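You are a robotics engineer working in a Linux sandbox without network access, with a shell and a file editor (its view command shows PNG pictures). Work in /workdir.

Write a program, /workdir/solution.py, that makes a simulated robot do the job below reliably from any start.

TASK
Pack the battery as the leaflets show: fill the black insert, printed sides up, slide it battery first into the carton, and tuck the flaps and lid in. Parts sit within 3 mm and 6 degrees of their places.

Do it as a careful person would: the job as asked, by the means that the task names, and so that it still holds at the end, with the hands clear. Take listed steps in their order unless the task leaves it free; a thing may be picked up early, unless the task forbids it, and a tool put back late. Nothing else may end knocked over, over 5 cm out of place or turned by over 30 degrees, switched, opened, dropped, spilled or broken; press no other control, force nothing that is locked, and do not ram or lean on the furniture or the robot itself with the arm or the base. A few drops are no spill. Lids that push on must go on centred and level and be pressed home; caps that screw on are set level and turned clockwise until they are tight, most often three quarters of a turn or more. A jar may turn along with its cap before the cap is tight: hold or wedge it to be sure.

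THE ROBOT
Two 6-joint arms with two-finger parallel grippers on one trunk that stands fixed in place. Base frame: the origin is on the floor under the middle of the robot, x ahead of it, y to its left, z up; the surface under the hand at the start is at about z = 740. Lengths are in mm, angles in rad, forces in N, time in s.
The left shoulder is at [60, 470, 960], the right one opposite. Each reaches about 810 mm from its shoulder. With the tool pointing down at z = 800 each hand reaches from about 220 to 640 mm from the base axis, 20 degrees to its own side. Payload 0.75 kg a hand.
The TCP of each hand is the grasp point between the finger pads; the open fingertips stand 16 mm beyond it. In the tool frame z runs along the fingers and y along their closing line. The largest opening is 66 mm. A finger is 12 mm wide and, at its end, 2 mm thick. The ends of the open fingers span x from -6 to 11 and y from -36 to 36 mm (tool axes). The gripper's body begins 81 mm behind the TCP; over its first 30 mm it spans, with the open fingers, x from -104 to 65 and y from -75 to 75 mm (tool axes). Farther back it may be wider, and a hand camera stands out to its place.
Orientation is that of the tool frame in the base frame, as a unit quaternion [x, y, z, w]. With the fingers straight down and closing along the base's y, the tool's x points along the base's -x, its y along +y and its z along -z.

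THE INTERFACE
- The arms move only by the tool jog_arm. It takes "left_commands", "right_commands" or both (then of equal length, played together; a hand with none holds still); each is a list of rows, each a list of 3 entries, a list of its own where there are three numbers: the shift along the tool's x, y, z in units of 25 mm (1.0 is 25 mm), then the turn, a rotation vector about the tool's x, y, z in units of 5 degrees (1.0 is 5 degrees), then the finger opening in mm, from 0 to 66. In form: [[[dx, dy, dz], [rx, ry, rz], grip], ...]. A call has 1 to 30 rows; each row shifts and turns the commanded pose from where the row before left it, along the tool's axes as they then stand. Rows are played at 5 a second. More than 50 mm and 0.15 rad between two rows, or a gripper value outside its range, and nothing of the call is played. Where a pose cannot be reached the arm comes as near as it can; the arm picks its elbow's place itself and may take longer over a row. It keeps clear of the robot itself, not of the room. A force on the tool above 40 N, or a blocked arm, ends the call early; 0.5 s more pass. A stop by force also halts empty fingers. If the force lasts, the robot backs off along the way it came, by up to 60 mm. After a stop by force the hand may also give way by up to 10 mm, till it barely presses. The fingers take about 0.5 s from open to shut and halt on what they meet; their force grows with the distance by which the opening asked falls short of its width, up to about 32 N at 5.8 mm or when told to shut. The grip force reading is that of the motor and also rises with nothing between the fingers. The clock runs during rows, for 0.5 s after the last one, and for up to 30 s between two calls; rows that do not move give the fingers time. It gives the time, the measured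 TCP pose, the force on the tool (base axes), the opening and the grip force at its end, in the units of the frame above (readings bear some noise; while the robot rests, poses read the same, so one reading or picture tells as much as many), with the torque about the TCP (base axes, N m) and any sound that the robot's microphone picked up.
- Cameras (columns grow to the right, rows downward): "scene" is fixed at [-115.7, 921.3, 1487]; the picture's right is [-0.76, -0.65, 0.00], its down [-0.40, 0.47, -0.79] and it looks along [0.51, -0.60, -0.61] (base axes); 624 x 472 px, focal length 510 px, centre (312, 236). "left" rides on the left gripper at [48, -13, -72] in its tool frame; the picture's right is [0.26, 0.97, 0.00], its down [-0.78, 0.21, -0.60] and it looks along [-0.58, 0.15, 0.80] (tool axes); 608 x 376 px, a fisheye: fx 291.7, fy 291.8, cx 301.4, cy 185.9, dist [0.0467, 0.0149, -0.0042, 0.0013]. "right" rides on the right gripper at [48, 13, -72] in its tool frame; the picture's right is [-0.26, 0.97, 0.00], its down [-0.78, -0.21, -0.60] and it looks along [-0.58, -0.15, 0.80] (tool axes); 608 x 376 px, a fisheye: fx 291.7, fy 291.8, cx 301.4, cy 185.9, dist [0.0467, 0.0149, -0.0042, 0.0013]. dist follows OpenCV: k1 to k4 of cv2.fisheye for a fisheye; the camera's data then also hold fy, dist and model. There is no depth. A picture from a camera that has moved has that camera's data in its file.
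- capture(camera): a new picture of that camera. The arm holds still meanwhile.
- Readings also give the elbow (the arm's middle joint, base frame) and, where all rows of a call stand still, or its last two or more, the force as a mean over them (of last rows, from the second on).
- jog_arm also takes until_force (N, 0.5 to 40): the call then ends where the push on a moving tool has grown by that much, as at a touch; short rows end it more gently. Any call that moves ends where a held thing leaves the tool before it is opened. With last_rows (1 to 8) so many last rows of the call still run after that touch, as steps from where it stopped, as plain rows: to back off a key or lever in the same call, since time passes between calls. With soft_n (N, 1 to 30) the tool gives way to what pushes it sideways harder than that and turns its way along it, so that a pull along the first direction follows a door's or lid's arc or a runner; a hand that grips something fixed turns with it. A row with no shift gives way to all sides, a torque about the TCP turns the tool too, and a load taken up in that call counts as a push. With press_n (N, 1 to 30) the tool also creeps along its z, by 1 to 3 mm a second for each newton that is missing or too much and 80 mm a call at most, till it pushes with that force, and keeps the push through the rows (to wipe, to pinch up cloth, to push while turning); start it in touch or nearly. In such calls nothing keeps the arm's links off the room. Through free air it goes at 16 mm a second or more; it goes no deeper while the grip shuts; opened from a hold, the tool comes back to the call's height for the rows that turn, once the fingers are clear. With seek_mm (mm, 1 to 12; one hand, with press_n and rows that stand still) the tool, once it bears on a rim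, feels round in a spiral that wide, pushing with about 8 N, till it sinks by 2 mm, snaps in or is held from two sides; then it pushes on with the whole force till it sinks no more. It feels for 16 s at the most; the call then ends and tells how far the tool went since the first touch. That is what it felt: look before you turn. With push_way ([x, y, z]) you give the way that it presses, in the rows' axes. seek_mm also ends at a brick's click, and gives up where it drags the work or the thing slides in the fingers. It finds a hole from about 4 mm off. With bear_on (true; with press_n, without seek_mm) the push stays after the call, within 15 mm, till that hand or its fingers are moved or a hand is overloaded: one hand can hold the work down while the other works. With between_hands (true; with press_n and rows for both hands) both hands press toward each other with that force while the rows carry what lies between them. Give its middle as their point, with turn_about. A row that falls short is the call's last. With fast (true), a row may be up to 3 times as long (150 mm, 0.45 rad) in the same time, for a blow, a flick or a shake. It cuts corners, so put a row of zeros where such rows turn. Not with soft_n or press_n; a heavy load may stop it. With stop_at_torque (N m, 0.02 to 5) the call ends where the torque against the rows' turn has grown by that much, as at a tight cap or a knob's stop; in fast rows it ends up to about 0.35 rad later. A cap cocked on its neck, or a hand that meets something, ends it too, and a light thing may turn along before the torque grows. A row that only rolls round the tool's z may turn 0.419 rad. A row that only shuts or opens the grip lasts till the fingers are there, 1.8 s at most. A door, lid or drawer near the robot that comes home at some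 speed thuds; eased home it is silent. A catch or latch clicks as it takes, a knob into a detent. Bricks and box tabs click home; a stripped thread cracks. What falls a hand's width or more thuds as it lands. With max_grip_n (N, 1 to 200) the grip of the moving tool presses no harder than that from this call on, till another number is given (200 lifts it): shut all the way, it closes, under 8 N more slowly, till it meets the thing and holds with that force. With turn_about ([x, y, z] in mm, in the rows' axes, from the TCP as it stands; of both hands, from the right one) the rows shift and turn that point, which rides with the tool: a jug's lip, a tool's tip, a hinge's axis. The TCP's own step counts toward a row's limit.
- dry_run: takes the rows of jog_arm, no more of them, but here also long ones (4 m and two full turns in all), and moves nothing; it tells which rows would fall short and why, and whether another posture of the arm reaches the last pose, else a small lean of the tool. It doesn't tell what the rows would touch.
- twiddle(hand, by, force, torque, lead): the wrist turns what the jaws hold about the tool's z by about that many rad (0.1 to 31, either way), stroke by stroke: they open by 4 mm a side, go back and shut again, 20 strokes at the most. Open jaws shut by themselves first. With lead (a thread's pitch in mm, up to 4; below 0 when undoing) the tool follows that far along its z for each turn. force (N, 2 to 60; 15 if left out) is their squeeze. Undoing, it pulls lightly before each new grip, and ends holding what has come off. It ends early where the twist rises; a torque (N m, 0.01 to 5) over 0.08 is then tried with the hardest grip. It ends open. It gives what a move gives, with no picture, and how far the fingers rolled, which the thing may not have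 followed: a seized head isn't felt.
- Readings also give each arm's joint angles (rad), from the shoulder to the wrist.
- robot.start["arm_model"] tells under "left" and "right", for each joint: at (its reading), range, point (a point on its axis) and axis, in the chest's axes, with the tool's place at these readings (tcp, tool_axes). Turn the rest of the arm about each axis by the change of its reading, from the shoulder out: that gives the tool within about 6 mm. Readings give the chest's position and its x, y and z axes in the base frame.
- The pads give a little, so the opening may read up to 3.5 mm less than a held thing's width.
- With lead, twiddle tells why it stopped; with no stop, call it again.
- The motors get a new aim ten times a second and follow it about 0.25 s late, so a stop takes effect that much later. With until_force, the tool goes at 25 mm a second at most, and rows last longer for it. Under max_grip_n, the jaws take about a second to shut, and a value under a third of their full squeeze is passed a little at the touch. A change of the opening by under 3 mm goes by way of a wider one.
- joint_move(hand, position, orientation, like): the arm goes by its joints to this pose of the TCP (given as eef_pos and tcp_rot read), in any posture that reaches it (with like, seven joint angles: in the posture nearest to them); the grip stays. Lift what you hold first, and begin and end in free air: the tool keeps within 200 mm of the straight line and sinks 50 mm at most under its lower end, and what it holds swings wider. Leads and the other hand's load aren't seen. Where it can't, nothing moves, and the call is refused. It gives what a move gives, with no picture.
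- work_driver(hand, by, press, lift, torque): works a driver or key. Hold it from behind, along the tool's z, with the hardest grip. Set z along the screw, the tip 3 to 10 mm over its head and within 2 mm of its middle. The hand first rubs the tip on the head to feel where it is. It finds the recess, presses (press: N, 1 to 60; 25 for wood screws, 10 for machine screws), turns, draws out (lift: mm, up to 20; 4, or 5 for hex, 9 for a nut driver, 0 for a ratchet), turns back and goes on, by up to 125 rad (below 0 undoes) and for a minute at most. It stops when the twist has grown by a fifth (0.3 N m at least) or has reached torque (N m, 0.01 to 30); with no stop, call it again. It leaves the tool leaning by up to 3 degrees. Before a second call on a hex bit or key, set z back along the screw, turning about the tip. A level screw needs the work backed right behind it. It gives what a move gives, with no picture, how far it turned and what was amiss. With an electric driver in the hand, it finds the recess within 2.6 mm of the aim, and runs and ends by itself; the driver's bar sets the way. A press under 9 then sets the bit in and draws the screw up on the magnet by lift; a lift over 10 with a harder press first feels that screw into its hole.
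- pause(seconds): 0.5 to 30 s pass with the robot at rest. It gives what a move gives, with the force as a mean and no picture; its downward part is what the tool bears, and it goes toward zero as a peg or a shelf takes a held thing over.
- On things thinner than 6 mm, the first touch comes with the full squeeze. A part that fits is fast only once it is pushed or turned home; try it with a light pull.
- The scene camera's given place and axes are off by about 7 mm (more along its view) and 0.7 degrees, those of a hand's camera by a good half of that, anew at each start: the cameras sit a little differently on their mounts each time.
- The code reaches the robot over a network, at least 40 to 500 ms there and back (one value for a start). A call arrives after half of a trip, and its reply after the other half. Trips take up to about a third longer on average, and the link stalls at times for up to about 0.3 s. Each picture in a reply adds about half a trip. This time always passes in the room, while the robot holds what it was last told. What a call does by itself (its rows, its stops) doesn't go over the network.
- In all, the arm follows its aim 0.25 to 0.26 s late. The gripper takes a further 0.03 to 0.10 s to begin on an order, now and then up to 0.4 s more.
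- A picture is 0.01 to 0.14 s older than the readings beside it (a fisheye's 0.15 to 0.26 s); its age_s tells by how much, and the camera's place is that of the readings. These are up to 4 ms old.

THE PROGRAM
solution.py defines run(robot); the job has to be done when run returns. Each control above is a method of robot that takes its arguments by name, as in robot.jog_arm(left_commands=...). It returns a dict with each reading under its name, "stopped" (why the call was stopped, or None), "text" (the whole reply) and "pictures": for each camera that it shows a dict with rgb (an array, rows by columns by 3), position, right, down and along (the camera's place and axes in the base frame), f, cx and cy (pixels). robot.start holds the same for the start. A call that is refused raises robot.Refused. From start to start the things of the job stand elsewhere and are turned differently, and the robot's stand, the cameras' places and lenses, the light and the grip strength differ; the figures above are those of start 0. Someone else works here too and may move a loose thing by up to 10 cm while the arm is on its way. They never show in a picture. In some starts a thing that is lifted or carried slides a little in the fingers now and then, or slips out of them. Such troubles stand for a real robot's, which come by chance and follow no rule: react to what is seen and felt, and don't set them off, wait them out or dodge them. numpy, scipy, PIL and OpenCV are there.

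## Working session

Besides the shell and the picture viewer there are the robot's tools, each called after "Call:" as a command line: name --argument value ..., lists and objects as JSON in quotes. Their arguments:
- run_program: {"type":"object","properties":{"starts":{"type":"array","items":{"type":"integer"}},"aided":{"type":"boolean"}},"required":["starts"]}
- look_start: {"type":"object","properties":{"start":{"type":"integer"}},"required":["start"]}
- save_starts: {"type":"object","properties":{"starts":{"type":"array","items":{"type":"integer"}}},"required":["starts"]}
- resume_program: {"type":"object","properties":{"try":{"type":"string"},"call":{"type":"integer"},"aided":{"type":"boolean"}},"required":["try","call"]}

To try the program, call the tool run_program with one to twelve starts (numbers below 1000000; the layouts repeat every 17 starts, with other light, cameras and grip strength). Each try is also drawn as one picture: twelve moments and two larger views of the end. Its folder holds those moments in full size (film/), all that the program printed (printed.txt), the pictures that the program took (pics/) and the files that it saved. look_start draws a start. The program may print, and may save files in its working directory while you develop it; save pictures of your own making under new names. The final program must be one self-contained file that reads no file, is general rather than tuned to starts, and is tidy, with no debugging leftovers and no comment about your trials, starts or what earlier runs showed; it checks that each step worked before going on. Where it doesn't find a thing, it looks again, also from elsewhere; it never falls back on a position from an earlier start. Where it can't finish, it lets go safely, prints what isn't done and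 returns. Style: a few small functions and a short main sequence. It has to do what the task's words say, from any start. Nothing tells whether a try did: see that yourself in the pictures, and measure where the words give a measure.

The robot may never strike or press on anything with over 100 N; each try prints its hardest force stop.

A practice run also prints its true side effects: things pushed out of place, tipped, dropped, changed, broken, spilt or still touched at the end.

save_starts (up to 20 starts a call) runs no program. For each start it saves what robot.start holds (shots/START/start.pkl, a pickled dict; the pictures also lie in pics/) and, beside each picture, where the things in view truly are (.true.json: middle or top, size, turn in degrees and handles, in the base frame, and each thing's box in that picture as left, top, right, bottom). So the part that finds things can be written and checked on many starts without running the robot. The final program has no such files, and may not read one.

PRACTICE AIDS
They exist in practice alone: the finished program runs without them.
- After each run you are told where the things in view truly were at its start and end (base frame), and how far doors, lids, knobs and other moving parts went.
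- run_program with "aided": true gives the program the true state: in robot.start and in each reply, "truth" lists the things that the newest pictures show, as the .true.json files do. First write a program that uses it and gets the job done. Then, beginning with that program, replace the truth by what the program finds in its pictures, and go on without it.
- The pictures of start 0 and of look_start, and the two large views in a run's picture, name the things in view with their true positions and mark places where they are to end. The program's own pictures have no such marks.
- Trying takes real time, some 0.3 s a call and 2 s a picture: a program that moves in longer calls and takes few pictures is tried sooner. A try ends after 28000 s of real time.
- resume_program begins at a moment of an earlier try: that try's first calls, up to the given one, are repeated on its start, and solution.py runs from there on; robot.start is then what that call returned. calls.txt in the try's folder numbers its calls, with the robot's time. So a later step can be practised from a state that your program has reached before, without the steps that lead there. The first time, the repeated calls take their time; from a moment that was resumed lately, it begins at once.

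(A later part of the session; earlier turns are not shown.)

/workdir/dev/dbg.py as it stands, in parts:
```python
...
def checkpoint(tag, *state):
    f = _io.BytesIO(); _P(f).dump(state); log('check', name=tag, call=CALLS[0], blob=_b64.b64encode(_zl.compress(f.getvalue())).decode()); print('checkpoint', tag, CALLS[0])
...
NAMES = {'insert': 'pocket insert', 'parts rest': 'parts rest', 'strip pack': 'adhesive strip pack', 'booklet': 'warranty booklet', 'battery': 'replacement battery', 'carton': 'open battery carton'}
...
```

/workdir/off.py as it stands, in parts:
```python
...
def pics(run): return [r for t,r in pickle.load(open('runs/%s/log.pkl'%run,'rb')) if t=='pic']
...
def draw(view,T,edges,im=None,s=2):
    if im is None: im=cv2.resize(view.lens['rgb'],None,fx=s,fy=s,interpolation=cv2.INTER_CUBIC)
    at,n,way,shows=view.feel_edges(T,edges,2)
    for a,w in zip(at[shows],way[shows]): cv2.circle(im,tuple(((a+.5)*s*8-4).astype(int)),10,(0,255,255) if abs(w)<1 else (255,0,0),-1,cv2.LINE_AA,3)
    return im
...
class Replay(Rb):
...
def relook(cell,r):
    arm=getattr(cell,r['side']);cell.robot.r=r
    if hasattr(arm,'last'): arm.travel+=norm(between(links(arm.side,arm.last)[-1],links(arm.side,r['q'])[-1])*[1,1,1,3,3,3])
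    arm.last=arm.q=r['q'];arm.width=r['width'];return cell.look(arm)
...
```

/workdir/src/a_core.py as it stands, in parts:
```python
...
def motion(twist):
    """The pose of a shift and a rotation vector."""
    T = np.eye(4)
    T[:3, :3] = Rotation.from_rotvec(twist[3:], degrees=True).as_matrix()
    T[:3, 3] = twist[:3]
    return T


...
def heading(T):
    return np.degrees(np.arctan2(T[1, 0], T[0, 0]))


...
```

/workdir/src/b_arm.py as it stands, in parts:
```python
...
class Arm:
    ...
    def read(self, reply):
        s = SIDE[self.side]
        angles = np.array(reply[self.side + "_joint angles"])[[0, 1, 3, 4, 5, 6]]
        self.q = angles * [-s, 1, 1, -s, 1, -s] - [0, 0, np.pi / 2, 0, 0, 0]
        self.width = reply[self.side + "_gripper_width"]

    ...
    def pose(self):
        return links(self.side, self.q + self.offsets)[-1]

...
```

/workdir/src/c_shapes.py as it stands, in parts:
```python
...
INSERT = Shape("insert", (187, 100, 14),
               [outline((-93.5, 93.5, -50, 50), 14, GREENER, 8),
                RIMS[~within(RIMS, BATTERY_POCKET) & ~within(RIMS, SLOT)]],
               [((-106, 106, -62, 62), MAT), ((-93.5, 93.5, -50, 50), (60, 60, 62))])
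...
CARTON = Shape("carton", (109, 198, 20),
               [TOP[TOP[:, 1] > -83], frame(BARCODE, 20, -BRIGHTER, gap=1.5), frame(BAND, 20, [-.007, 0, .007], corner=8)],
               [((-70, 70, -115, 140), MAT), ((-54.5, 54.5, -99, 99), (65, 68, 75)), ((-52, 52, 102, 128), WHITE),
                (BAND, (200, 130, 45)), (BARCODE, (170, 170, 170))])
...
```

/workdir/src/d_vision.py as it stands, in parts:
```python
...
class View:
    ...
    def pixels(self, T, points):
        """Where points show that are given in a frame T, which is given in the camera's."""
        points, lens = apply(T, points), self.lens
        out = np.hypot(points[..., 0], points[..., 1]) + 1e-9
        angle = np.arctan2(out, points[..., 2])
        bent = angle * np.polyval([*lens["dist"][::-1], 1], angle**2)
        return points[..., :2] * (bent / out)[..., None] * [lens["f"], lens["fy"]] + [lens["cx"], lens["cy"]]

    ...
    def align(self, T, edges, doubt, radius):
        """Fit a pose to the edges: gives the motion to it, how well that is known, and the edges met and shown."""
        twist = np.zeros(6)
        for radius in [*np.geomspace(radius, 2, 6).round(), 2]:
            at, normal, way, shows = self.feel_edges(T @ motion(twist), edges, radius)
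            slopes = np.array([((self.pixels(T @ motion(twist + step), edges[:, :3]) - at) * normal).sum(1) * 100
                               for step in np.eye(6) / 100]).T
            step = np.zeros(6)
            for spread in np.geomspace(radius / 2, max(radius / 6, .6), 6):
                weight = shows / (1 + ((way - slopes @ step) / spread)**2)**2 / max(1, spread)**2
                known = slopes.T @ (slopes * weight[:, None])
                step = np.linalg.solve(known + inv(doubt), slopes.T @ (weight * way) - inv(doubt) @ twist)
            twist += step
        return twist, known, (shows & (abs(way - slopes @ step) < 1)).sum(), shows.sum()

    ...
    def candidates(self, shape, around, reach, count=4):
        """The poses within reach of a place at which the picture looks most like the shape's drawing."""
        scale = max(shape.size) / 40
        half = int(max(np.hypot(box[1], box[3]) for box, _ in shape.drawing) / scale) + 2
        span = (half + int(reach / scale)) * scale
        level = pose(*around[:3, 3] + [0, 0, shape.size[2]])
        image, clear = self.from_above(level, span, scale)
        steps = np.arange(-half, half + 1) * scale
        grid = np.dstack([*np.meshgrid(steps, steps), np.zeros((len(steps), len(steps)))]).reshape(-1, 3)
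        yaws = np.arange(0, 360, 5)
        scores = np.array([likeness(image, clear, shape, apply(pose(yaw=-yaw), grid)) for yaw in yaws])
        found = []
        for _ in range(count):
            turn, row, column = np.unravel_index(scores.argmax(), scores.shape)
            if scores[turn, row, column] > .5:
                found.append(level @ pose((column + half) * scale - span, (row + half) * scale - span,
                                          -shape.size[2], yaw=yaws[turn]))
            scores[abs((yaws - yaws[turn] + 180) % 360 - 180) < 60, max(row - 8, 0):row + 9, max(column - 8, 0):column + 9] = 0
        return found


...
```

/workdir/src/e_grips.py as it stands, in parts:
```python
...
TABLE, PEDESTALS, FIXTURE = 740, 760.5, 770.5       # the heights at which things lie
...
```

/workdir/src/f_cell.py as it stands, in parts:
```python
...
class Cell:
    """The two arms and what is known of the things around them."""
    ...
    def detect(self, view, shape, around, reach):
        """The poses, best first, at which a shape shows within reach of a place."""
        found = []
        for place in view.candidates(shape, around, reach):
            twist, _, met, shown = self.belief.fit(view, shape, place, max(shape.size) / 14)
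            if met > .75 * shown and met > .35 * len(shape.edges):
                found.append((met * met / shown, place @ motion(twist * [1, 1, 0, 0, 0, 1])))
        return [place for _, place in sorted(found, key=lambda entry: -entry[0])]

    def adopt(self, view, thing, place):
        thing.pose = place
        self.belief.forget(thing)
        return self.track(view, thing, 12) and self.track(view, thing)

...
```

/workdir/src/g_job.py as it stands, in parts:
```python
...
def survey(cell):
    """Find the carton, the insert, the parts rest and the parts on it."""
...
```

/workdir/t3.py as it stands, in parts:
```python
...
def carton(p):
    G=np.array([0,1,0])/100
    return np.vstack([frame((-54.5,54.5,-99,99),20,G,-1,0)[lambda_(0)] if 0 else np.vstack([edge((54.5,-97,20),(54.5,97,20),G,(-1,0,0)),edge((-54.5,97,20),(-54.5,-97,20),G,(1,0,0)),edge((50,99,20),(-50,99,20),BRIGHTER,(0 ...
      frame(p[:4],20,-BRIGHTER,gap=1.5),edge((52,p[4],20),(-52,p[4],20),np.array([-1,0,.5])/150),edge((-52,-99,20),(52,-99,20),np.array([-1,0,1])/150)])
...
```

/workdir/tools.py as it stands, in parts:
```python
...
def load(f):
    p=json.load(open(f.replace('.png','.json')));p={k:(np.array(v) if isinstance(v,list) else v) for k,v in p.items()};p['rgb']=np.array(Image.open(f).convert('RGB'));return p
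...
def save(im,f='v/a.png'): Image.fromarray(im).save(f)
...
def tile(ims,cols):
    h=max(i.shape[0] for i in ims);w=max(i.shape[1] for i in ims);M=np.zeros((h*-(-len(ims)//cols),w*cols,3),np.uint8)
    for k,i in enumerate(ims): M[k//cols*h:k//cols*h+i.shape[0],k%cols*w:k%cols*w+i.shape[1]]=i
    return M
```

```bash
cd /workdir; cat src/g_job.py dev/dbg.py dev/y1.py build.py t13.py off.py
```

```text
# ---------------------------------------------------------------- the job

def mouth(carton):
    """The frame of the carton's mouth: on its lower edge, with y into the carton."""
    return carton.pose @ pose(0, 99, 0, yaw=180)


def entry(carton, depth):
    """The insert's pose when its battery end is so deep in the carton."""
    return mouth(carton) @ pose(0, depth - 93.5, 2.6, yaw=-90)


def survey(cell):
    """Find the carton, the insert, the parts rest and the parts on it."""
    cell.search(cell.carton)
    cell.search(cell.insert)
    cell.search(cell.rest, lambda place: heading(place) < 0)
    parts = []
    for shape, _ in CONTENTS:
        parts.append(cell.search(Thing(shape, up(cell.rest.pose, PEDESTALS - TABLE)),
                                 lambda place: all(norm(place[:2, 3] - part.pose[:2, 3]) > 15 for part in parts)))
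    parts[:2] = sorted(parts[:2], key=lambda part: -part.pose[0, 3])
    return parts


def set_out_insert(cell, parts):
    """Bring the empty insert to where all its pockets are within easy reach, unless it lies well."""
    def merit(place):
        return (sum(cell.choose(GRIPS[shape], part.pose, place @ seat)[0] for part, (shape, seat) in zip(parts, CONTENTS))
                + cell.choose(WALL_GRIPS, place, entry(cell.carton, 35))[0])

    insert = cell.insert
    places = [cell.rest.pose @ pose(along, -aside) for along in range(-150, 101, 50) for aside in (120, 150, 190)]
    places = [pose(*place[:2, 3], TABLE, yaw=heading(place)) for place in places if apart(Thing(INSERT, place), cell.carton, 80)]
    best = max(places, key=lambda place: merit(place) + cell.choose(GRIPS[INSERT], insert.pose, place)[0])
    if merit(insert.pose) < merit(best) - 8 or abs(heading(insert.pose) + 90) > 30:
        arm, grip = cell.pick(insert, GRIPS[INSERT], best)
        cell.travel(arm, up(best, 10) @ inv(insert.pose), 790)
        cell.check_hold(cell.look(arm), grip)
        arm.move(cell.release_pose(arm, grip, best), step=5)
        cell.release(arm, grip, best)
        if not cell.track(cell.look(arm), insert):
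            cell.search(insert)


def fill(cell, part, seat):
    """Put a part into its pocket."""
    insert = cell.insert
    arm, grip = cell.pick(part, GRIPS[part.shape], insert.pose @ seat)
    for height in (25, 8):
        cell.travel(arm, up(cell.release_pose(arm, grip, insert.pose @ seat), height), 780 if height > 10 else 0)
        view = cell.look(arm)
        cell.check_hold(view, grip)
        if not cell.track(view, insert, 8):
            raise Trouble("the insert is not where it was")
    hand = cell.release_pose(arm, grip, insert.pose @ seat)
    if part.shape is BATTERY:
        arm.settle(up(hand, 8))
    arm.move(hand, step=5)
    arm.settle(hand)
    cell.release(arm, grip, insert.pose @ seat)
    view = cell.look(arm)
    cell.track(view, insert)
    return view.align(inv(view.pose) @ insert.pose @ seat, part.shape.marks, IN_HAND, 12)


def sight_carton(cell, *hands):
    """Look at the carton's mouth from these hand poses; gives the mouth's frame."""
    for hand in hands:
        cell.travel(cell.left, mouth(cell.carton) @ hand, 815)
        if not cell.track(cell.look(cell.left), cell.carton, 8):
            raise Trouble("the carton is not where it was")
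    return mouth(cell.carton)


def start_insert(cell):
    """Carry the full insert by the wall of its finger slot and leave its battery end in the carton."""
    insert, carton = cell.insert, cell.carton
    sight_carton(cell, pose(0, 20, 100, pitch=25, yaw=-90), pose(20, 0, 50, pitch=10, yaw=-90))
    arm, grip = cell.pick(insert, WALL_GRIPS, entry(carton, 35))
    for depth in (-45, -8):
        cell.travel(arm, up(entry(carton, depth), 1) @ inv(insert.pose), 785 if depth < -40 else 0)
        cell.check_hold(cell.look(arm), grip)
    arm.settle(entry(carton, -8) @ inv(insert.pose), .6)
    arm.move(entry(carton, 36) @ inv(insert.pose), step=5, free=False)
    cell.check_hold(cell.look(arm), grip)
    leaning = mouth(carton) @ pose(roll=4) @ pose(0, 36 - 93.5, 1.5, yaw=-90)
    arm.move(leaning @ inv(insert.pose), step=5, free=False)
    cell.release(arm, grip, leaning)


def fingertip(x, y, z, pitch):
    """The pose of the shut hand, its camera toward the carton, with the leading corner of its tip at a point."""
    return pose(x, y, z, pitch=pitch, yaw=-90) @ pose(4.8)


def push_home(cell):
    """Push the insert the rest of the way with the shut fingertips."""
    arm, at = cell.left, mouth(cell.carton)
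    cell.look(arm)
    arm.grip = 0
    cell.travel(arm, at @ fingertip(0, -168, -10, 10), 810)
    cell.look(arm)
    arm.move(at @ fingertip(0, -100, -2, 12), at @ fingertip(0, -50, 7, 25), step=8, free=False)
    cell.look(arm)
    arm.move(at @ fingertip(0, 4, 8.5, 35), step=5, free=False)
    cell.look(arm)
    arm.move(at @ fingertip(0, -15, 9, 35), at @ fingertip(0, -20, 40, 25))
    cell.look(arm)




# ================= development hooks
import pickle as _pickle, time as _time
np.set_printoptions(precision=2, suppress=True, linewidth=200)
LOG = []
def log(tag, **k): LOG.append((tag, k))
def dump(): _pickle.dump(LOG, open('log.pkl', 'wb'))
_follow = Arm.follow
def _f(self, path, *a, **k):
    q0 = self.q; trim = self.trim.copy()
    try: _follow(self, path, *a, **k)
    finally: log('follow', side=self.side, q0=q0, path=np.array(path)[-3:], n=len(path), aim=self.aim, q=self.q, trim=trim, free=(a[0] if a else k.get('free', True)), load=self.load is not None, call=CALLS[0])
Arm.follow = _f
CALLS = [0]; TRUTH = {}; LAST = {}
class Spy:
    def __init__(s, robot):
        s.r = robot; s.start = robot.start; s.Refused = robot.Refused; s.take(robot.start)
    def take(s, r):
        seen = {}
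        for t in r.get('truth') or []: seen.setdefault(t['name'], []).append(t)
        TRUTH.update(seen); LAST['r'] = r
    def __getattr__(s, name):
        def call(**k):
            CALLS[0] += 1
            r = getattr(s.r, name)(**k); s.take(r)
            if name != 'capture':
                extra = [l for l in r['text'].split('\n') if 'reach' in l or not any(l.startswith(w) for w in ('time', 'left', 'right', 'chest'))]
                if extra or r['stopped']: print('  #%d' % CALLS[0], name, r['stopped'], extra)
                log('call', name=name, call=CALLS[0], text=r['text'])
            return r
        return call
def snap(arm, tag=''):
    r = arm.robot.capture(camera=arm.side)
    log('pic', what=tag, side=arm.side, picture=r['pictures'][arm.side], q=arm.q, width=arm.width, truth=r.get('truth'), call=CALLS[0], offsets=arm.offsets)


import base64 as _b64, zlib as _zl, io as _io
RESUME = None
class _P(_pickle.Pickler):
    def persistent_id(s, o):
        if isinstance(o, Spy): return 'robot'
        if isinstance(o, Shape): return 'S' + o.name
        if isinstance(o, type) and o.__name__ in ('Cell', 'Arm', 'Thing', 'Belief', 'Job'): return 'C' + o.__name__
def checkpoint(tag, *state):
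    f = _io.BytesIO(); _P(f).dump(state); log('check', name=tag, call=CALLS[0], blob=_b64.b64encode(_zl.compress(f.getvalue())).decode()); print('checkpoint', tag, CALLS[0])
def restore(robot):
    class U(_pickle.Unpickler):
        def persistent_load(s, i):
            return robot if i == 'robot' else globals()[i[1:]] if i[0] == 'C' else [v for v in globals().values() if isinstance(v, Shape) and v.name == i[1:]][0]
    CALLS[0] = RESUME[0]
    return U(_io.BytesIO(_zl.decompress(_b64.b64decode(RESUME[1])))).load()
def guarded(f):
    def run(robot):
        try: f(Spy(robot))
        finally: dump()
    return run
_look = Cell.look
def _l(self, arm, *a, **k):
    v = _look(self, arm, *a, **k)
    log('pic', what=TAG[0], side=arm.side, picture=v.lens, q=arm.q, width=arm.width, truth=LAST['r'].get('truth'), call=CALLS[0], offsets=arm.offsets, camera=arm.camera, hand=arm.pose)
    return v
Cell.look = _l; TAG = ['']
def angles():
    T = LAST['r'].get('truth') or []
    f = lambda n: ' '.join('%.0f' % t['now'] for t in sorted([t for t in T if t['name'] == n], key=lambda t: t['pivot'][0]))
    return 'flaps %s lid %s tongue %s' % (f('dust flap'), f('carton lid'), f('tuck tongue'))

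NAMES = {'insert': 'pocket insert', 'parts rest': 'parts rest', 'strip pack': 'adhesive strip pack', 'booklet': 'warranty booklet', 'battery': 'replacement battery', 'carton': 'open battery carton'}
NOTES = []
def note(*a):
    s = ' '.join(str(v) for v in a); log('note', text=s, call=CALLS[0])
    if VERBOSE: print('#%d' % CALLS[0], s)
VERBOSE = False
def eul(T): return np.r_[T[:3, 3], Rotation.from_matrix(T[:3, :3]).as_euler('xyz', degrees=True)]
_align = View.align
def _a(self, T, edges, doubt, radius):
    r = _align(self, T, edges, doubt, radius); LAST['fit'] = r; LAST['T'] = T @ motion(r[0]); return r
View.align = _a
_track = Cell.track
def _t(self, view, thing, *a, **k):
    ok = _track(self, view, thing, *a, **k); f = LAST['fit']
    if f[3] > 20: note('track', view.arm.side[0], thing.shape.name, ok, '%d/%d' % f[2:], f[0])
    log('fit', call=CALLS[0], shape=thing.shape.name, T=LAST['T'], ok=ok)
    return ok
Cell.track = _t
_hold = Cell.check_hold
def _h(self, view, grip, *a, **k):
    try: return _hold(self, view, grip, *a, **k)
    finally:
        f = LAST['fit']; arm = view.arm; log('fit', call=CALLS[0], shape=arm.load.shape.name, T=LAST['T'], ok=True)
        note('hold', arm.load.shape.name, 'w %.1f' % arm.width, '%d/%d' % f[2:], f[0], 'vs grip', eul(grip.hand @ arm.load.pose))
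Cell.check_hold = _h
_settle = Arm.settle
def _s(self, target, *a, **k):
    n = CALLS[0]; _settle(self, target, *a, **k); note('settle', CALLS[0] - n, (self.pose - target)[:3, 3], between(target, self.pose)[3:])
Arm.settle = _s
_fingers = Arm.fingers
def _g(self, *a, **k):
    p = self.pose; _fingers(self, *a, **k); note('fingers', a, 'w %.1f' % self.width, (self.pose - p)[:3, 3], 'F', LAST['r'].get(self.side + '_grasp_force'))
Arm.fingers = _g
@guarded
def run(robot):
    cell = Cell(robot)
    parts = survey(cell); checkpoint('survey', cell, parts)
    set_out_insert(cell, parts); checkpoint('staged', cell, parts)
    for i, (part, (_, seat)) in enumerate(zip(parts, CONTENTS)):
        TAG[0] = part.shape.name[:4]
        r = fill(cell, part, seat); print(part.shape.name, r[0], r[2:]); checkpoint('part%d' % i, cell, parts)
    TAG[0] = 'start'; start_insert(cell); checkpoint('started', cell, parts)
    TAG[0] = 'push'; push_home(cell); checkpoint('home', cell, parts)
# build.py main.py [run checkpoint]  -> solution.py with hooks;  build.py final -> clean program
import sys,glob,pickle
s=''.join(open(f).read() for f in sorted(glob.glob('src/*.py')))
if sys.argv[1]!='final':
    s+=open('dev/dbg.py').read()
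    if len(sys.argv)>2:
        c=[r for t,r in pickle.load(open('runs/%s/log.pkl'%sys.argv[2],'rb')) if t=='check' and r['name']==sys.argv[3]][-1]
        s+='RESUME = (%d, "%s")\n'%(c['call'],c['blob']);print('resume at call',c['call'])
    s+=open('dev/'+sys.argv[1]).read()
open('solution.py','w').write(s.rstrip()+'\n');compile(s,'solution.py','exec')
from off import *
P=pics('018_start0');c=Cell(Replay())
v=relook(c,P[0]);print(c.adopt(v,c.carton,c.detect(v,CARTON,pose(390,430,FIXTURE),250)[0]),np.degrees(c.left.offsets),c.carton.pose[:3,3])
for i in (1,2,3,4):
    v=relook(c,P[i]);place=pose(278,126,740,yaw=93)
    sl=jacobian('left',c.left.q+c.left.offsets,place)@c.belief.rows(c.left);print(np.sqrt(np.diag(sl@c.belief.doubt@sl.T)))
    for D in (np.diag([15,15,5,2,2,8])**2,sl@c.belief.doubt@sl.T+Belief.LOOSE):
        tw,k,met,sh=v.align(inv(v.pose)@place,INSERT.edges,D,15);print(i,tw,met,sh)
# offline helpers
from tools import pickle,save,tile,zoom,plot
import glob
for f in('a_core','b_arm','c_shapes','d_vision'): exec(open('src/%s.py'%f).read())
np.set_printoptions(precision=2,suppress=True,linewidth=200)
class Rb: start=pickle.load(open('/workdir/shots/0/start.pkl','rb'))
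def pics(run): return [r for t,r in pickle.load(open('runs/%s/log.pkl'%run,'rb')) if t=='pic']
def mount(arm,view):
    T=inv(arm.camera);tw,known,met,shown=view.align(T,finger_edges(arm.width),arm.camera_doubt,min(24,2+8*arm.camera_doubt[0,0]**.5))
    if met>.5*shown: arm.camera=inv(T@motion(tw));arm.camera_doubt=inv(inv(arm.camera_doubt)+known)
    return tw,met,shown
def mkview(arm,r,cal=False):
    if hasattr(arm,'last'): arm.travel+=norm(between(links(arm.side,arm.last)[-1],links(arm.side,r['q'])[-1])*[1,1,1,3,3,3])
    arm.last=arm.q=r['q'];arm.width=r['width'];v=View(arm,r['picture'])
    if cal: v.cal=mount(arm,v)
    for h in finger_hulls(arm.width): v.hide(inv(arm.camera),h)
    return v
NAMES={'insert':'pocket insert','parts rest':'parts rest','strip pack':'adhesive strip pack','booklet':'warranty booklet','battery':'replacement battery','carton':'open battery carton'}
def truths(P):
    T={}
    for r in P:
        for t in r['truth'] or []:
            if 'yaw' in t and not any(norm(u[:2,3]-t['centre'][:2])<3 for u in T.get(t['name'],[])): T.setdefault(t['name'],[]).append(pose(*t['centre'][:2],740 if t['name']=='parts rest' else t['foot_top_z'][0],yaw=t['yaw']))
    return T
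def draw(view,T,edges,im=None,s=2):
    if im is None: im=cv2.resize(view.lens['rgb'],None,fx=s,fy=s,interpolation=cv2.INTER_CUBIC)
    at,n,way,shows=view.feel_edges(T,edges,2)
    for a,w in zip(at[shows],way[shows]): cv2.circle(im,tuple(((a+.5)*s*8-4).astype(int)),10,(0,255,255) if abs(w)<1 else (255,0,0),-1,cv2.LINE_AA,3)
    return im
for f in sorted(glob.glob('src/[e-z]_*.py')): exec(open(f).read())
class Replay(Rb):
    def capture(s,camera): return {'pictures':{camera:s.r['picture']}}
def relook(cell,r):
    arm=getattr(cell,r['side']);cell.robot.r=r
    if hasattr(arm,'last'): arm.travel+=norm(between(links(arm.side,arm.last)[-1],links(arm.side,r['q'])[-1])*[1,1,1,3,3,3])
    arm.last=arm.q=r['q'];arm.width=r['width'];return cell.look(arm)
Replay.joint_move=lambda s,**k: Rb.start
```

View /workdir/start0/pics/000_scene.png

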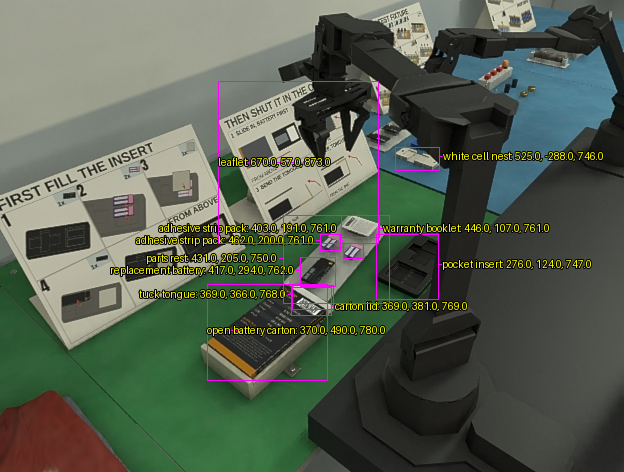

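```bash
cd /workdir; cat tools.py show.py showfit.py notes.py; cat t8.py | head -40; ls runs; python3 -c "
import json;d=json.load(open('shots/0/pics/'+sorted(__import__('os').listdir('shots/0/pics'))[-1]));print(json.dumps(d)[:3000])"
```

```text
import numpy as np, cv2, pickle, json
from PIL import Image
from scipy.spatial.transform import Rotation as Rot
np.set_printoptions(precision=2,suppress=True,linewidth=200)
def rz(d): return Rot.from_euler('z',d,degrees=True).as_matrix()
def rx(d): return Rot.from_euler('x',d,degrees=True).as_matrix()
def ry(d): return Rot.from_euler('y',d,degrees=True).as_matrix()
def load(f):
    p=json.load(open(f.replace('.png','.json')));p={k:(np.array(v) if isinstance(v,list) else v) for k,v in p.items()};p['rgb']=np.array(Image.open(f).convert('RGB'));return p
def camR(p): 
    u,_,vt=np.linalg.svd(np.array([p['right'],p['down'],p['along']]).T);return u@vt
def projc(p,X):
    X=np.asarray(X,float)
    if 'dist' not in p: return np.stack([p['cx']+p['f']*X[...,0]/X[...,2],p['cy']+p['f']*X[...,1]/X[...,2]],-1)
    r=np.hypot(X[...,0],X[...,1])+1e-9;t=np.arctan2(r,X[...,2]);k=p['dist'];td=t*(1+k[0]*t**2+k[1]*t**4+k[2]*t**6+k[3]*t**8)
    return np.stack([p['cx']+p['f']*td*X[...,0]/r,p['cy']+p['fy']*td*X[...,1]/r],-1)
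def proj(p,X): return projc(p,(np.asarray(X,float)-p['position'])@camR(p))
def rayc(p,uv):
    uv=np.asarray(uv,float);x=(uv[...,0]-p['cx'])/p['f'];y=(uv[...,1]-p['cy'])/p.get('fy',p['f'])
    if 'dist' not in p:
        d=np.stack([x,y,np.ones_like(x)],-1);return d/np.linalg.norm(d,axis=-1,keepdims=True)
    td=np.hypot(x,y)+1e-12;t=td.copy();k=p['dist']
    for _ in range(12): t=td/(1+k[0]*t**2+k[1]*t**4+k[2]*t**6+k[3]*t**8)
    return np.stack([np.sin(t)*x/td,np.sin(t)*y/td,np.cos(t)],-1)
def onplane(p,uv,z):
    d=rayc(p,uv)@camR(p).T;return p['position']+d*((z-p['position'][2])/d[...,2])[...,None]
def zoom(im,box,s,gamma=1,grid=0):
    x0,y0,x1,y1=box;c=im[y0:y1,x0:x1]
    c=(255*(c/255.)**gamma).astype(np.uint8)
    c=cv2.resize(c,None,fx=s,fy=s,interpolation=cv2.INTER_CUBIC)
    if grid:
        for x in range(-(-x0//grid)*grid,x1,grid):
            X=int((x-x0+.5)*s);cv2.line(c,(X,0),(X,8),(255,255,0));cv2.putText(c,str(x),(X+2,18),0,.4,(255,255,0))
        for y in range(-(-y0//grid)*grid,y1,grid):
            Y=int((y-y0+.5)*s);cv2.line(c,(0,Y),(8,Y),(255,255,0));cv2.putText(c,str(y),(10,Y+4),0,.4,(255,255,0))
    return c
def save(im,f='v/a.png'): Image.fromarray(im).save(f)
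def plot(series,w=300,h=240,title=''):
    im=np.full((h,w,3),255,np.uint8);al=np.vstack([np.c_[x,y] for x,y in series]);lo=al.min(0);hi=al.max(0);sp=np.maximum(hi-lo,1e-9)
    cols=[(220,0,0),(0,150,0),(0,0,220),(200,120,0),(150,0,150),(0,150,150)]
    f=lambda P:np.c_[25+(P[:,0]-lo[0])/sp[0]*(w-35),h-18-(P[:,1]-lo[1])/sp[1]*(h-36)].astype(np.int32)
    o=f(np.zeros((1,2)))[0];cv2.line(im,(0,int(o[1])),(w,int(o[1])),(200,200,200));cv2.line(im,(int(o[0]),0),(int(o[0]),h),(200,200,200))
    for k,(x,y) in enumerate(series):
        cv2.polylines(im,[f(np.c_[x,y])],False,cols[k%6],1,cv2.LINE_AA)
    cv2.putText(im,'%s x %.0f..%.0f y %.1f..%.1f'%(title,lo[0],hi[0],lo[1],hi[1]),(2,12),0,.42,(0,0,0))
    return im
def tile(ims,cols):
    h=max(i.shape[0] for i in ims);w=max(i.shape[1] for i in ims);M=np.zeros((h*-(-len(ims)//cols),w*cols,3),np.uint8)
    for k,i in enumerate(ims): M[k//cols*h:k//cols*h+i.shape[0],k%cols*w:k%cols*w+i.shape[1]]=i
    return M
# show.py run idx,idx,... cols scale [x0 y0 x1 y1]
from tools import *
import sys
P=[r for t,r in pickle.load(open('runs/%s/log.pkl'%sys.argv[1],'rb')) if t=='pic']
a=sys.argv[2];I=[i for i,r in enumerate(P) if r['what']==a] if not a[-1].isdigit() else [int(i) for i in a.split(',')]
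box=[int(v) for v in sys.argv[5:9]] or [0,0,608,376];ims=[]
for i in I:
    x0,y0,x1,y1=box;im=cv2.resize((255*(P[i]['picture']['rgb'][y0:y1,x0:x1]/255.)**.8).astype(np.uint8),None,fx=float(sys.argv[4]),fy=float(sys.argv[4]),interpolation=cv2.INTER_CUBIC)
    cv2.putText(im,'%d #%d %s'%(i%len(P),P[i]['call'],P[i]['what']),(3,14),0,.5,(255,255,0));ims.append(im)
save(tile(ims,int(sys.argv[3])));print(len(P),'pictures')
# showfit.py run calls cols scale : pictures with the fitted edges
from off import *
import sys
L=pickle.load(open('runs/%s/log.pkl'%sys.argv[1],'rb'));SH={s.name:s for s in (INSERT,REST,STRIP,BOOKLET,BATTERY,CARTON)}
ims=[];s=float(sys.argv[4]);box=[int(v) for v in sys.argv[5:9]] or [0,0,608,376]
for n in [int(v) for v in sys.argv[2].split(',')]:
    r=[r for t,r in L if t=='pic' and r['call']<=n][-1];n=r['call']
    arm=Arm(Rb,r['side']);arm.camera=r['camera'];v=View(arm,r['picture'])
    for h in finger_hulls(r['width']): v.hide(inv(arm.camera),h)
    im=cv2.resize((255*(r['picture']['rgb']/255.)**.8).astype(np.uint8),None,fx=s,fy=s,interpolation=cv2.INTER_CUBIC)
    for f in [f for t,f in L if t=='fit' and f['call']==n]: draw(v,f['T'],SH[f['shape']].edges,im,s)
    im=im[int(box[1]*s):int(box[3]*s),int(box[0]*s):int(box[2]*s)].copy();cv2.putText(im,'#%d'%n,(3,14),0,.5,(255,255,0));ims.append(im)
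save(tile(ims,int(sys.argv[3])))
import sys,pickle
a,b=(int(sys.argv[2]),int(sys.argv[3])) if len(sys.argv)>3 else (0,1e9)
for t,r in pickle.load(open('runs/%s/log.pkl'%sys.argv[1],'rb')):
    if t=='note' and a<=r['call']<=b: print('#%d'%r['call'],' '.join(r['text'].split()))
from off import *
import json,time
def things(n):
    T=[]
    for f in glob.glob('shots/%d/pics/*.true.json'%n):
        for t in json.load(open(f))['things']:
            if t['centre'] not in [u['centre'] for u in T]: T.append(t)
    return T
LAY={0:((276,124,93),(431,205,-81),(370,490)),1:((335,31,-99),(483,-32,-88),(370,340)),2:((345,-54,83),(485,-13,-93),(370,440)),3:((255,60,-95),(410,-41,-79),(320,340)),4:((242,241,-99),(449,110,-91),(320,490)),5:((331,127,-102),(488,157,-91),(420,440)),6:((270,175,-78),(425,4,-87),(320,390)),7:((237,213,-111),(452,65,-88),(320,490)),8:((302,167,-88),(453,75,-84),(370,490)),9:((248,-57,-103),(426,-10,-95),(320,340)),10:((338,189,-79),(519,184,-105),(420,490)),11:((389,-64,91),(559,94,-96),(470,390)),12:((301,131,-65),(518,141,-92),(370,440)),13:((227,86,-74),(399,40,-99),(320,440)),14:((332,37,90),(463,118,-88),(320,440)),15:((353,66,75),(538,88,-85),(420,490)),16:((281,132,-71),(497,194,-85),(370,540))}
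def leafgap(T,hand):
    g=999
    for t in T:
        if t['name']=='leaflet':
            p=apply(inv(pose(*t['centre'][:2],740,yaw=t['yaw']))@hand,HAND)
            g=min(g,np.maximum((abs(p[:,1])-96.5*(1-p[:,2]/265))*.94,abs(p[:,0])-210).min())
    return g
def desc(o,T=None,at=None):
    e=Rotation.from_matrix(o[2].hand[:3,:3]).as_euler('xyz',degrees=True)
    return '%s y%.0f p%.0f s%.0f m%.0f'%(o[1].side[0],e[2],e[1],norm(o[2].hand[:2,3]),o[0])+(' L%.0f'%leafgap(T,at@o[2].hand) if T else '')
if __name__=='__main__':
  c=Cell(Rb());arms=[c.left,c.right]
  for n,(i,r,k) in LAY.items():
    T=things(n);t0=time.time()
    ins=Thing(INSERT,pose(*i[:2],740,yaw=i[2]));rest=Thing(REST,pose(*r[:2],740,yaw=r[2]));car=Thing(CARTON,pose(*k,770.5,yaw=180))
    parts=[rest.pose@pose(x,y,20.5) for x,y in ((10,30),(10,-30),(100,0),(-90,0))]
    ways=[[(a,g,ease(a,p@g.hand)) for a in arms for g in GRIPS[s] if ease(a,p@g.hand)>0] for p,(s,_,_) in zip(parts,CONTENTS)]
    def merit(P):
        return [max([(min(e,ease(a,P@seat@g.hand))-g.awkwardness-4*(a.side=='right'),a,g) for a,g,e in w],key=lambda o:o[0]) for w,(s,seat,_) in zip(ways,CONTENTS)]+[choose(arms[:1],WALL_GRIPS,P)]
    here=merit(ins.pose)
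    cands=[rest.pose@pose(u,-v) for u in range(-150,101,50) for v in (118,145,180,215)]
    cands=[P for P in cands if apart(Thing(INSERT,P),car,80) and P[0,3]>265]
    sc=[merit(P)+[choose(arms,GRIPS[INSERT],ins.pose,P)] for P in cands];b=np.argmax([sum(o[0] for o in s) for s in sc])
    print(n,'here %.0f'%sum(o[0] for o in here),'best %.0f'%sum(o[0] for o in sc[b][:5]),cands[b][:2,3].round(),' | '.join(desc(o,T,p) for o,p in zip(sc[b],parts)),'|',desc(sc[b][4]),'|',desc(sc[b][5]),'%.0fs'%(time.time()-t0))
002_start12
003_start12
004_start1
004_start12
004_start14
005_start11
005_start28
006_start10
006_start5
007_start0
007_start16
007_start5
008_start0
008_start16
009_start0
009_start16
009_start5
010_start5
011_start5
012_start5
013_start5
014_start5
015_start5
016_start5
017_start5
018_start0
{"time_s": 0.0, "things": [{"name": "pocket insert", "centre": [276.0, 124.0, 747.0], "size": [187.0, 100.0, 14.0], "yaw": 93.0, "tilt": 0, "foot_top_z": [740.0, 754.0], "box": [376, 234, 438, 299]}, {"name": "replacement battery", "centre": [417.0, 294.0, 762.0], "size": [86.0, 37.0, 5.0], "yaw": -81.0, "tilt": 0, "foot_top_z": [760.0, 765.0], "box": [300, 257, 335, 286]}, {"name": "warranty booklet", "centre": [446.0, 107.0, 761.0], "size": [56.0, 72.0, 3.0], "yaw": -81.0, "tilt": 0, "foot_top_z": [760.0, 763.0], "box": [341, 215, 379, 237]}, {"name": "adhesive strip pack", "centre": [403.0, 191.0, 761.0], "size": [48.0, 26.0, 2.0], "yaw": -81.0, "tilt": 0, "foot_top_z": [760.0, 762.0], "box": [343, 243, 363, 258]}, {"name": "adhesive strip pack", "centre": [462.0, 200.0, 761.0], "size": [48.0, 26.0, 2.0], "yaw": -81.0, "tilt": 0, "foot_top_z": [760.0, 762.0], "box": [320, 234, 340, 250]}, {"name": "open battery carton", "centre": [370.0, 490.0, 780.0], "size": [109.0, 198.0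, 20.0], "yaw": 180.0, "tilt": 0, "foot_top_z": [770.0, 790.0], "box": [207, 284, 327, 380]}, {"name": "dust flap", "centre": [425.0, 382.0, 781.0], "handles": [[427.0, 376.0, 781.0]], "moves": "turns", "axis": [0.0, 0.0, 1.0], "pivot": [423.0, 390.0, 781.0], "now": 105.0, "shut_open": [0.0, 150.0]}, {"name": "tuck tongue", "centre": [369.0, 366.0, 768.0], "handles": [[369.0, 361.0, 768.0]], "moves": "turns", "axis": [1.0, -0.01, 0.0], "pivot": [369.0, 373.0, 768.0], "now": 80.0, "shut_open": [-20.0, 90.0], "box": [292, 285, 333, 309]}, {"name": "carton lid", "centre": [369.0, 381.0, 769.0], "handles": [[369.0, 373.0, 768.0]], "moves": "turns", "axis": [1.0, -0.01, 0.0], "pivot": [369.0, 389.0, 771.0], "now": 100.0, "shut_open": [0.0, 175.0], "box": [291, 287, 331, 315]}, {"name": "parts rest", "centre": [431.0, 205.0, 750.0], "size": [290.0, 110.0, 20.0], "yaw": -81.0, "tilt": 0, "foot_top_z": [740.0, 760.0], "box": [283, 215, 389, 303]}, {"name": "leaflet", "centre": [670.0, 57.0, 873.0], "size": [420.0, 193.0, 265.0], "yaw": -90.0, "tilt": 0, "foot_top_z": [740.0, 1005.0], "box": [218, 81, 378, 243]}, {"name": "white cell nest", "centre": [525.0, -288.0, 746.0], "size": [54.0, 126.0, 12.0], "yaw": -90.0, "tilt": 0, "foot_top_z": [740.0, 752.0], "box": [395, 147, 439, 170]}]}
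```

```bash
cd /workdir; cat > t13.py <<'E'
from off import *
P=pics('018_start0');c=Cell(Replay())
v=relook(c,P[0]);print(c.adopt(v,c.carton,c.detect(v,CARTON,pose(390,430,FIXTURE),250)[0]),np.degrees(c.left.offsets),c.carton.pose[:3,3])
ims=[]
for i in (1,3):
    v=relook(c,P[i]);place=pose(278,126,740,yaw=93)
    D=np.diag([15,15,5,2,2,8])**2
    T=inv(v.pose)@place
    tw,k,met,sh=v.align(T,INSERT.edges,D,15);print(i,tw,met,sh)
    im=draw(v,T@motion(tw),INSERT.edges,s=3)
    u=v.pixels(T,[[0,0,7]])[0]*3
    x0=int(np.clip(u[0]-500,0,1824-1000));y0=int(np.clip(u[1]-280,0,1128-560))
    ims.append((255*(im[y0:y0+560,x0:x0+1000]/255.)**.7).astype(np.uint8))
save(tile(ims,1))
E
python3 t13.py
```

```text
True [-0.21 -0.79  1.19 -0.   -1.83  2.7 ] [368.26 489.09 770.53]
1 [ 0.97  2.43 -0.18  0.05 -0.11  0.96] 166 220
3 [-1.26  2.26  4.12  0.32  1.59  1.42] 226 236
```

View /workdir/v/a.png

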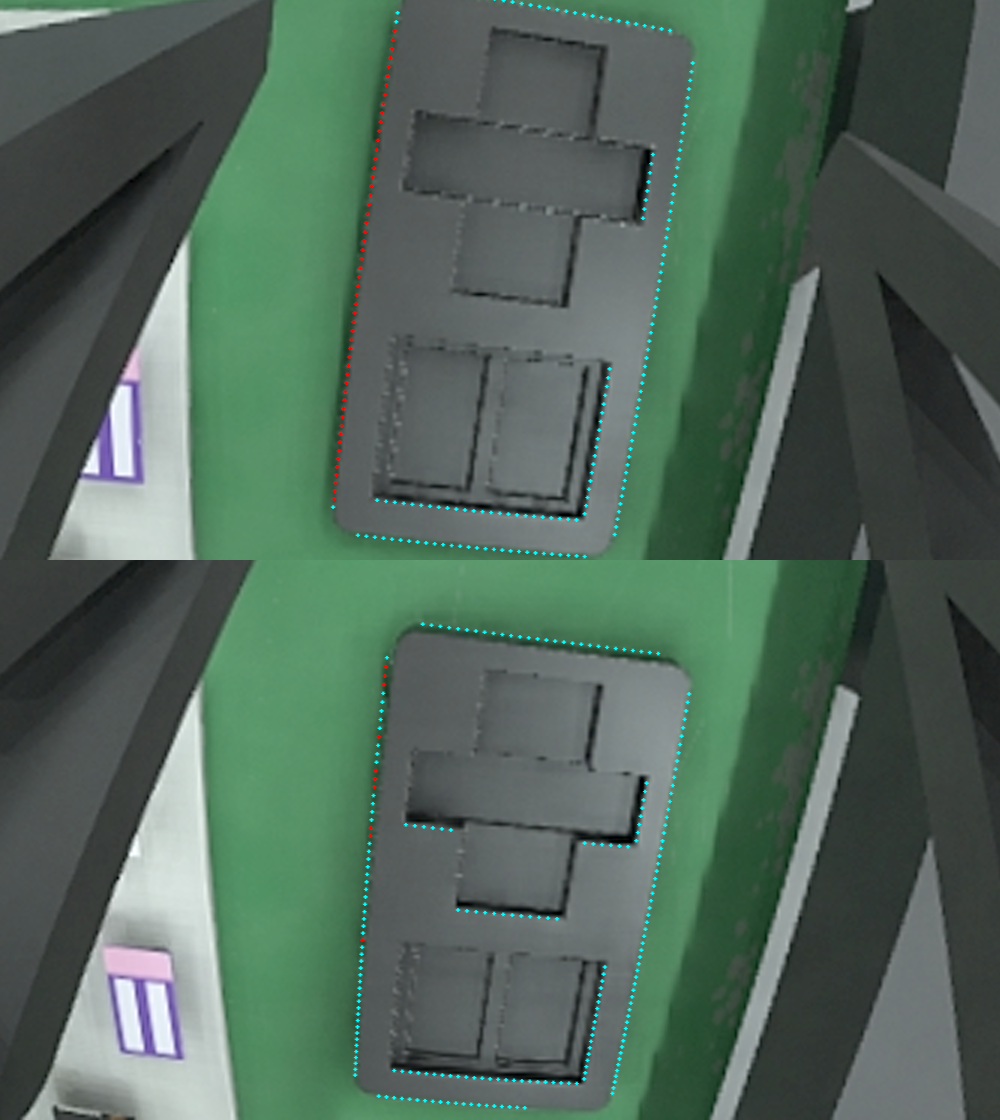

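```bash
cd /workdir; python3 - <<'E'
import re
p='src/d_vision.py';s=open(p).read()
s=s.replace("if scores[turn, row, column] > .5:","if scores[turn, row, column] > .3:")
s=s.replace("(shows & (abs(way - slopes @ step) < 1)).sum()","(shows & (abs(way - slopes @ step) < 1.3)).sum()")
open(p,'w').write(s)
p='src/f_cell.py';s=open(p).read()
s=s.replace("if met > .75 * shown and met > .35 * len(shape.edges):","if met > .7 * shown and met > .27 * len(shape.edges):")
open(p,'w').write(s)
E
cat > dev/y3.py <<'E'
@guarded
def run(robot):
    cell = Cell(robot)
    parts = survey(cell); checkpoint('survey', cell, parts)
    for t in [cell.carton, cell.insert, cell.rest] + parts:
        tr = TRUTH.get(NAMES[t.shape.name])
        if tr:
            u = min(tr, key=lambda u: norm(u['centre'][:2] - t.pose[:2, 3]))
            print(t.shape.name[:6], (t.pose[:2, 3] - u['centre'][:2]).round(0), round((heading(t.pose) - u['yaw'] + 180) % 360 - 180), end=' ')
    print()
E
python3 build.py y3.py
```

```text
(no output)
```

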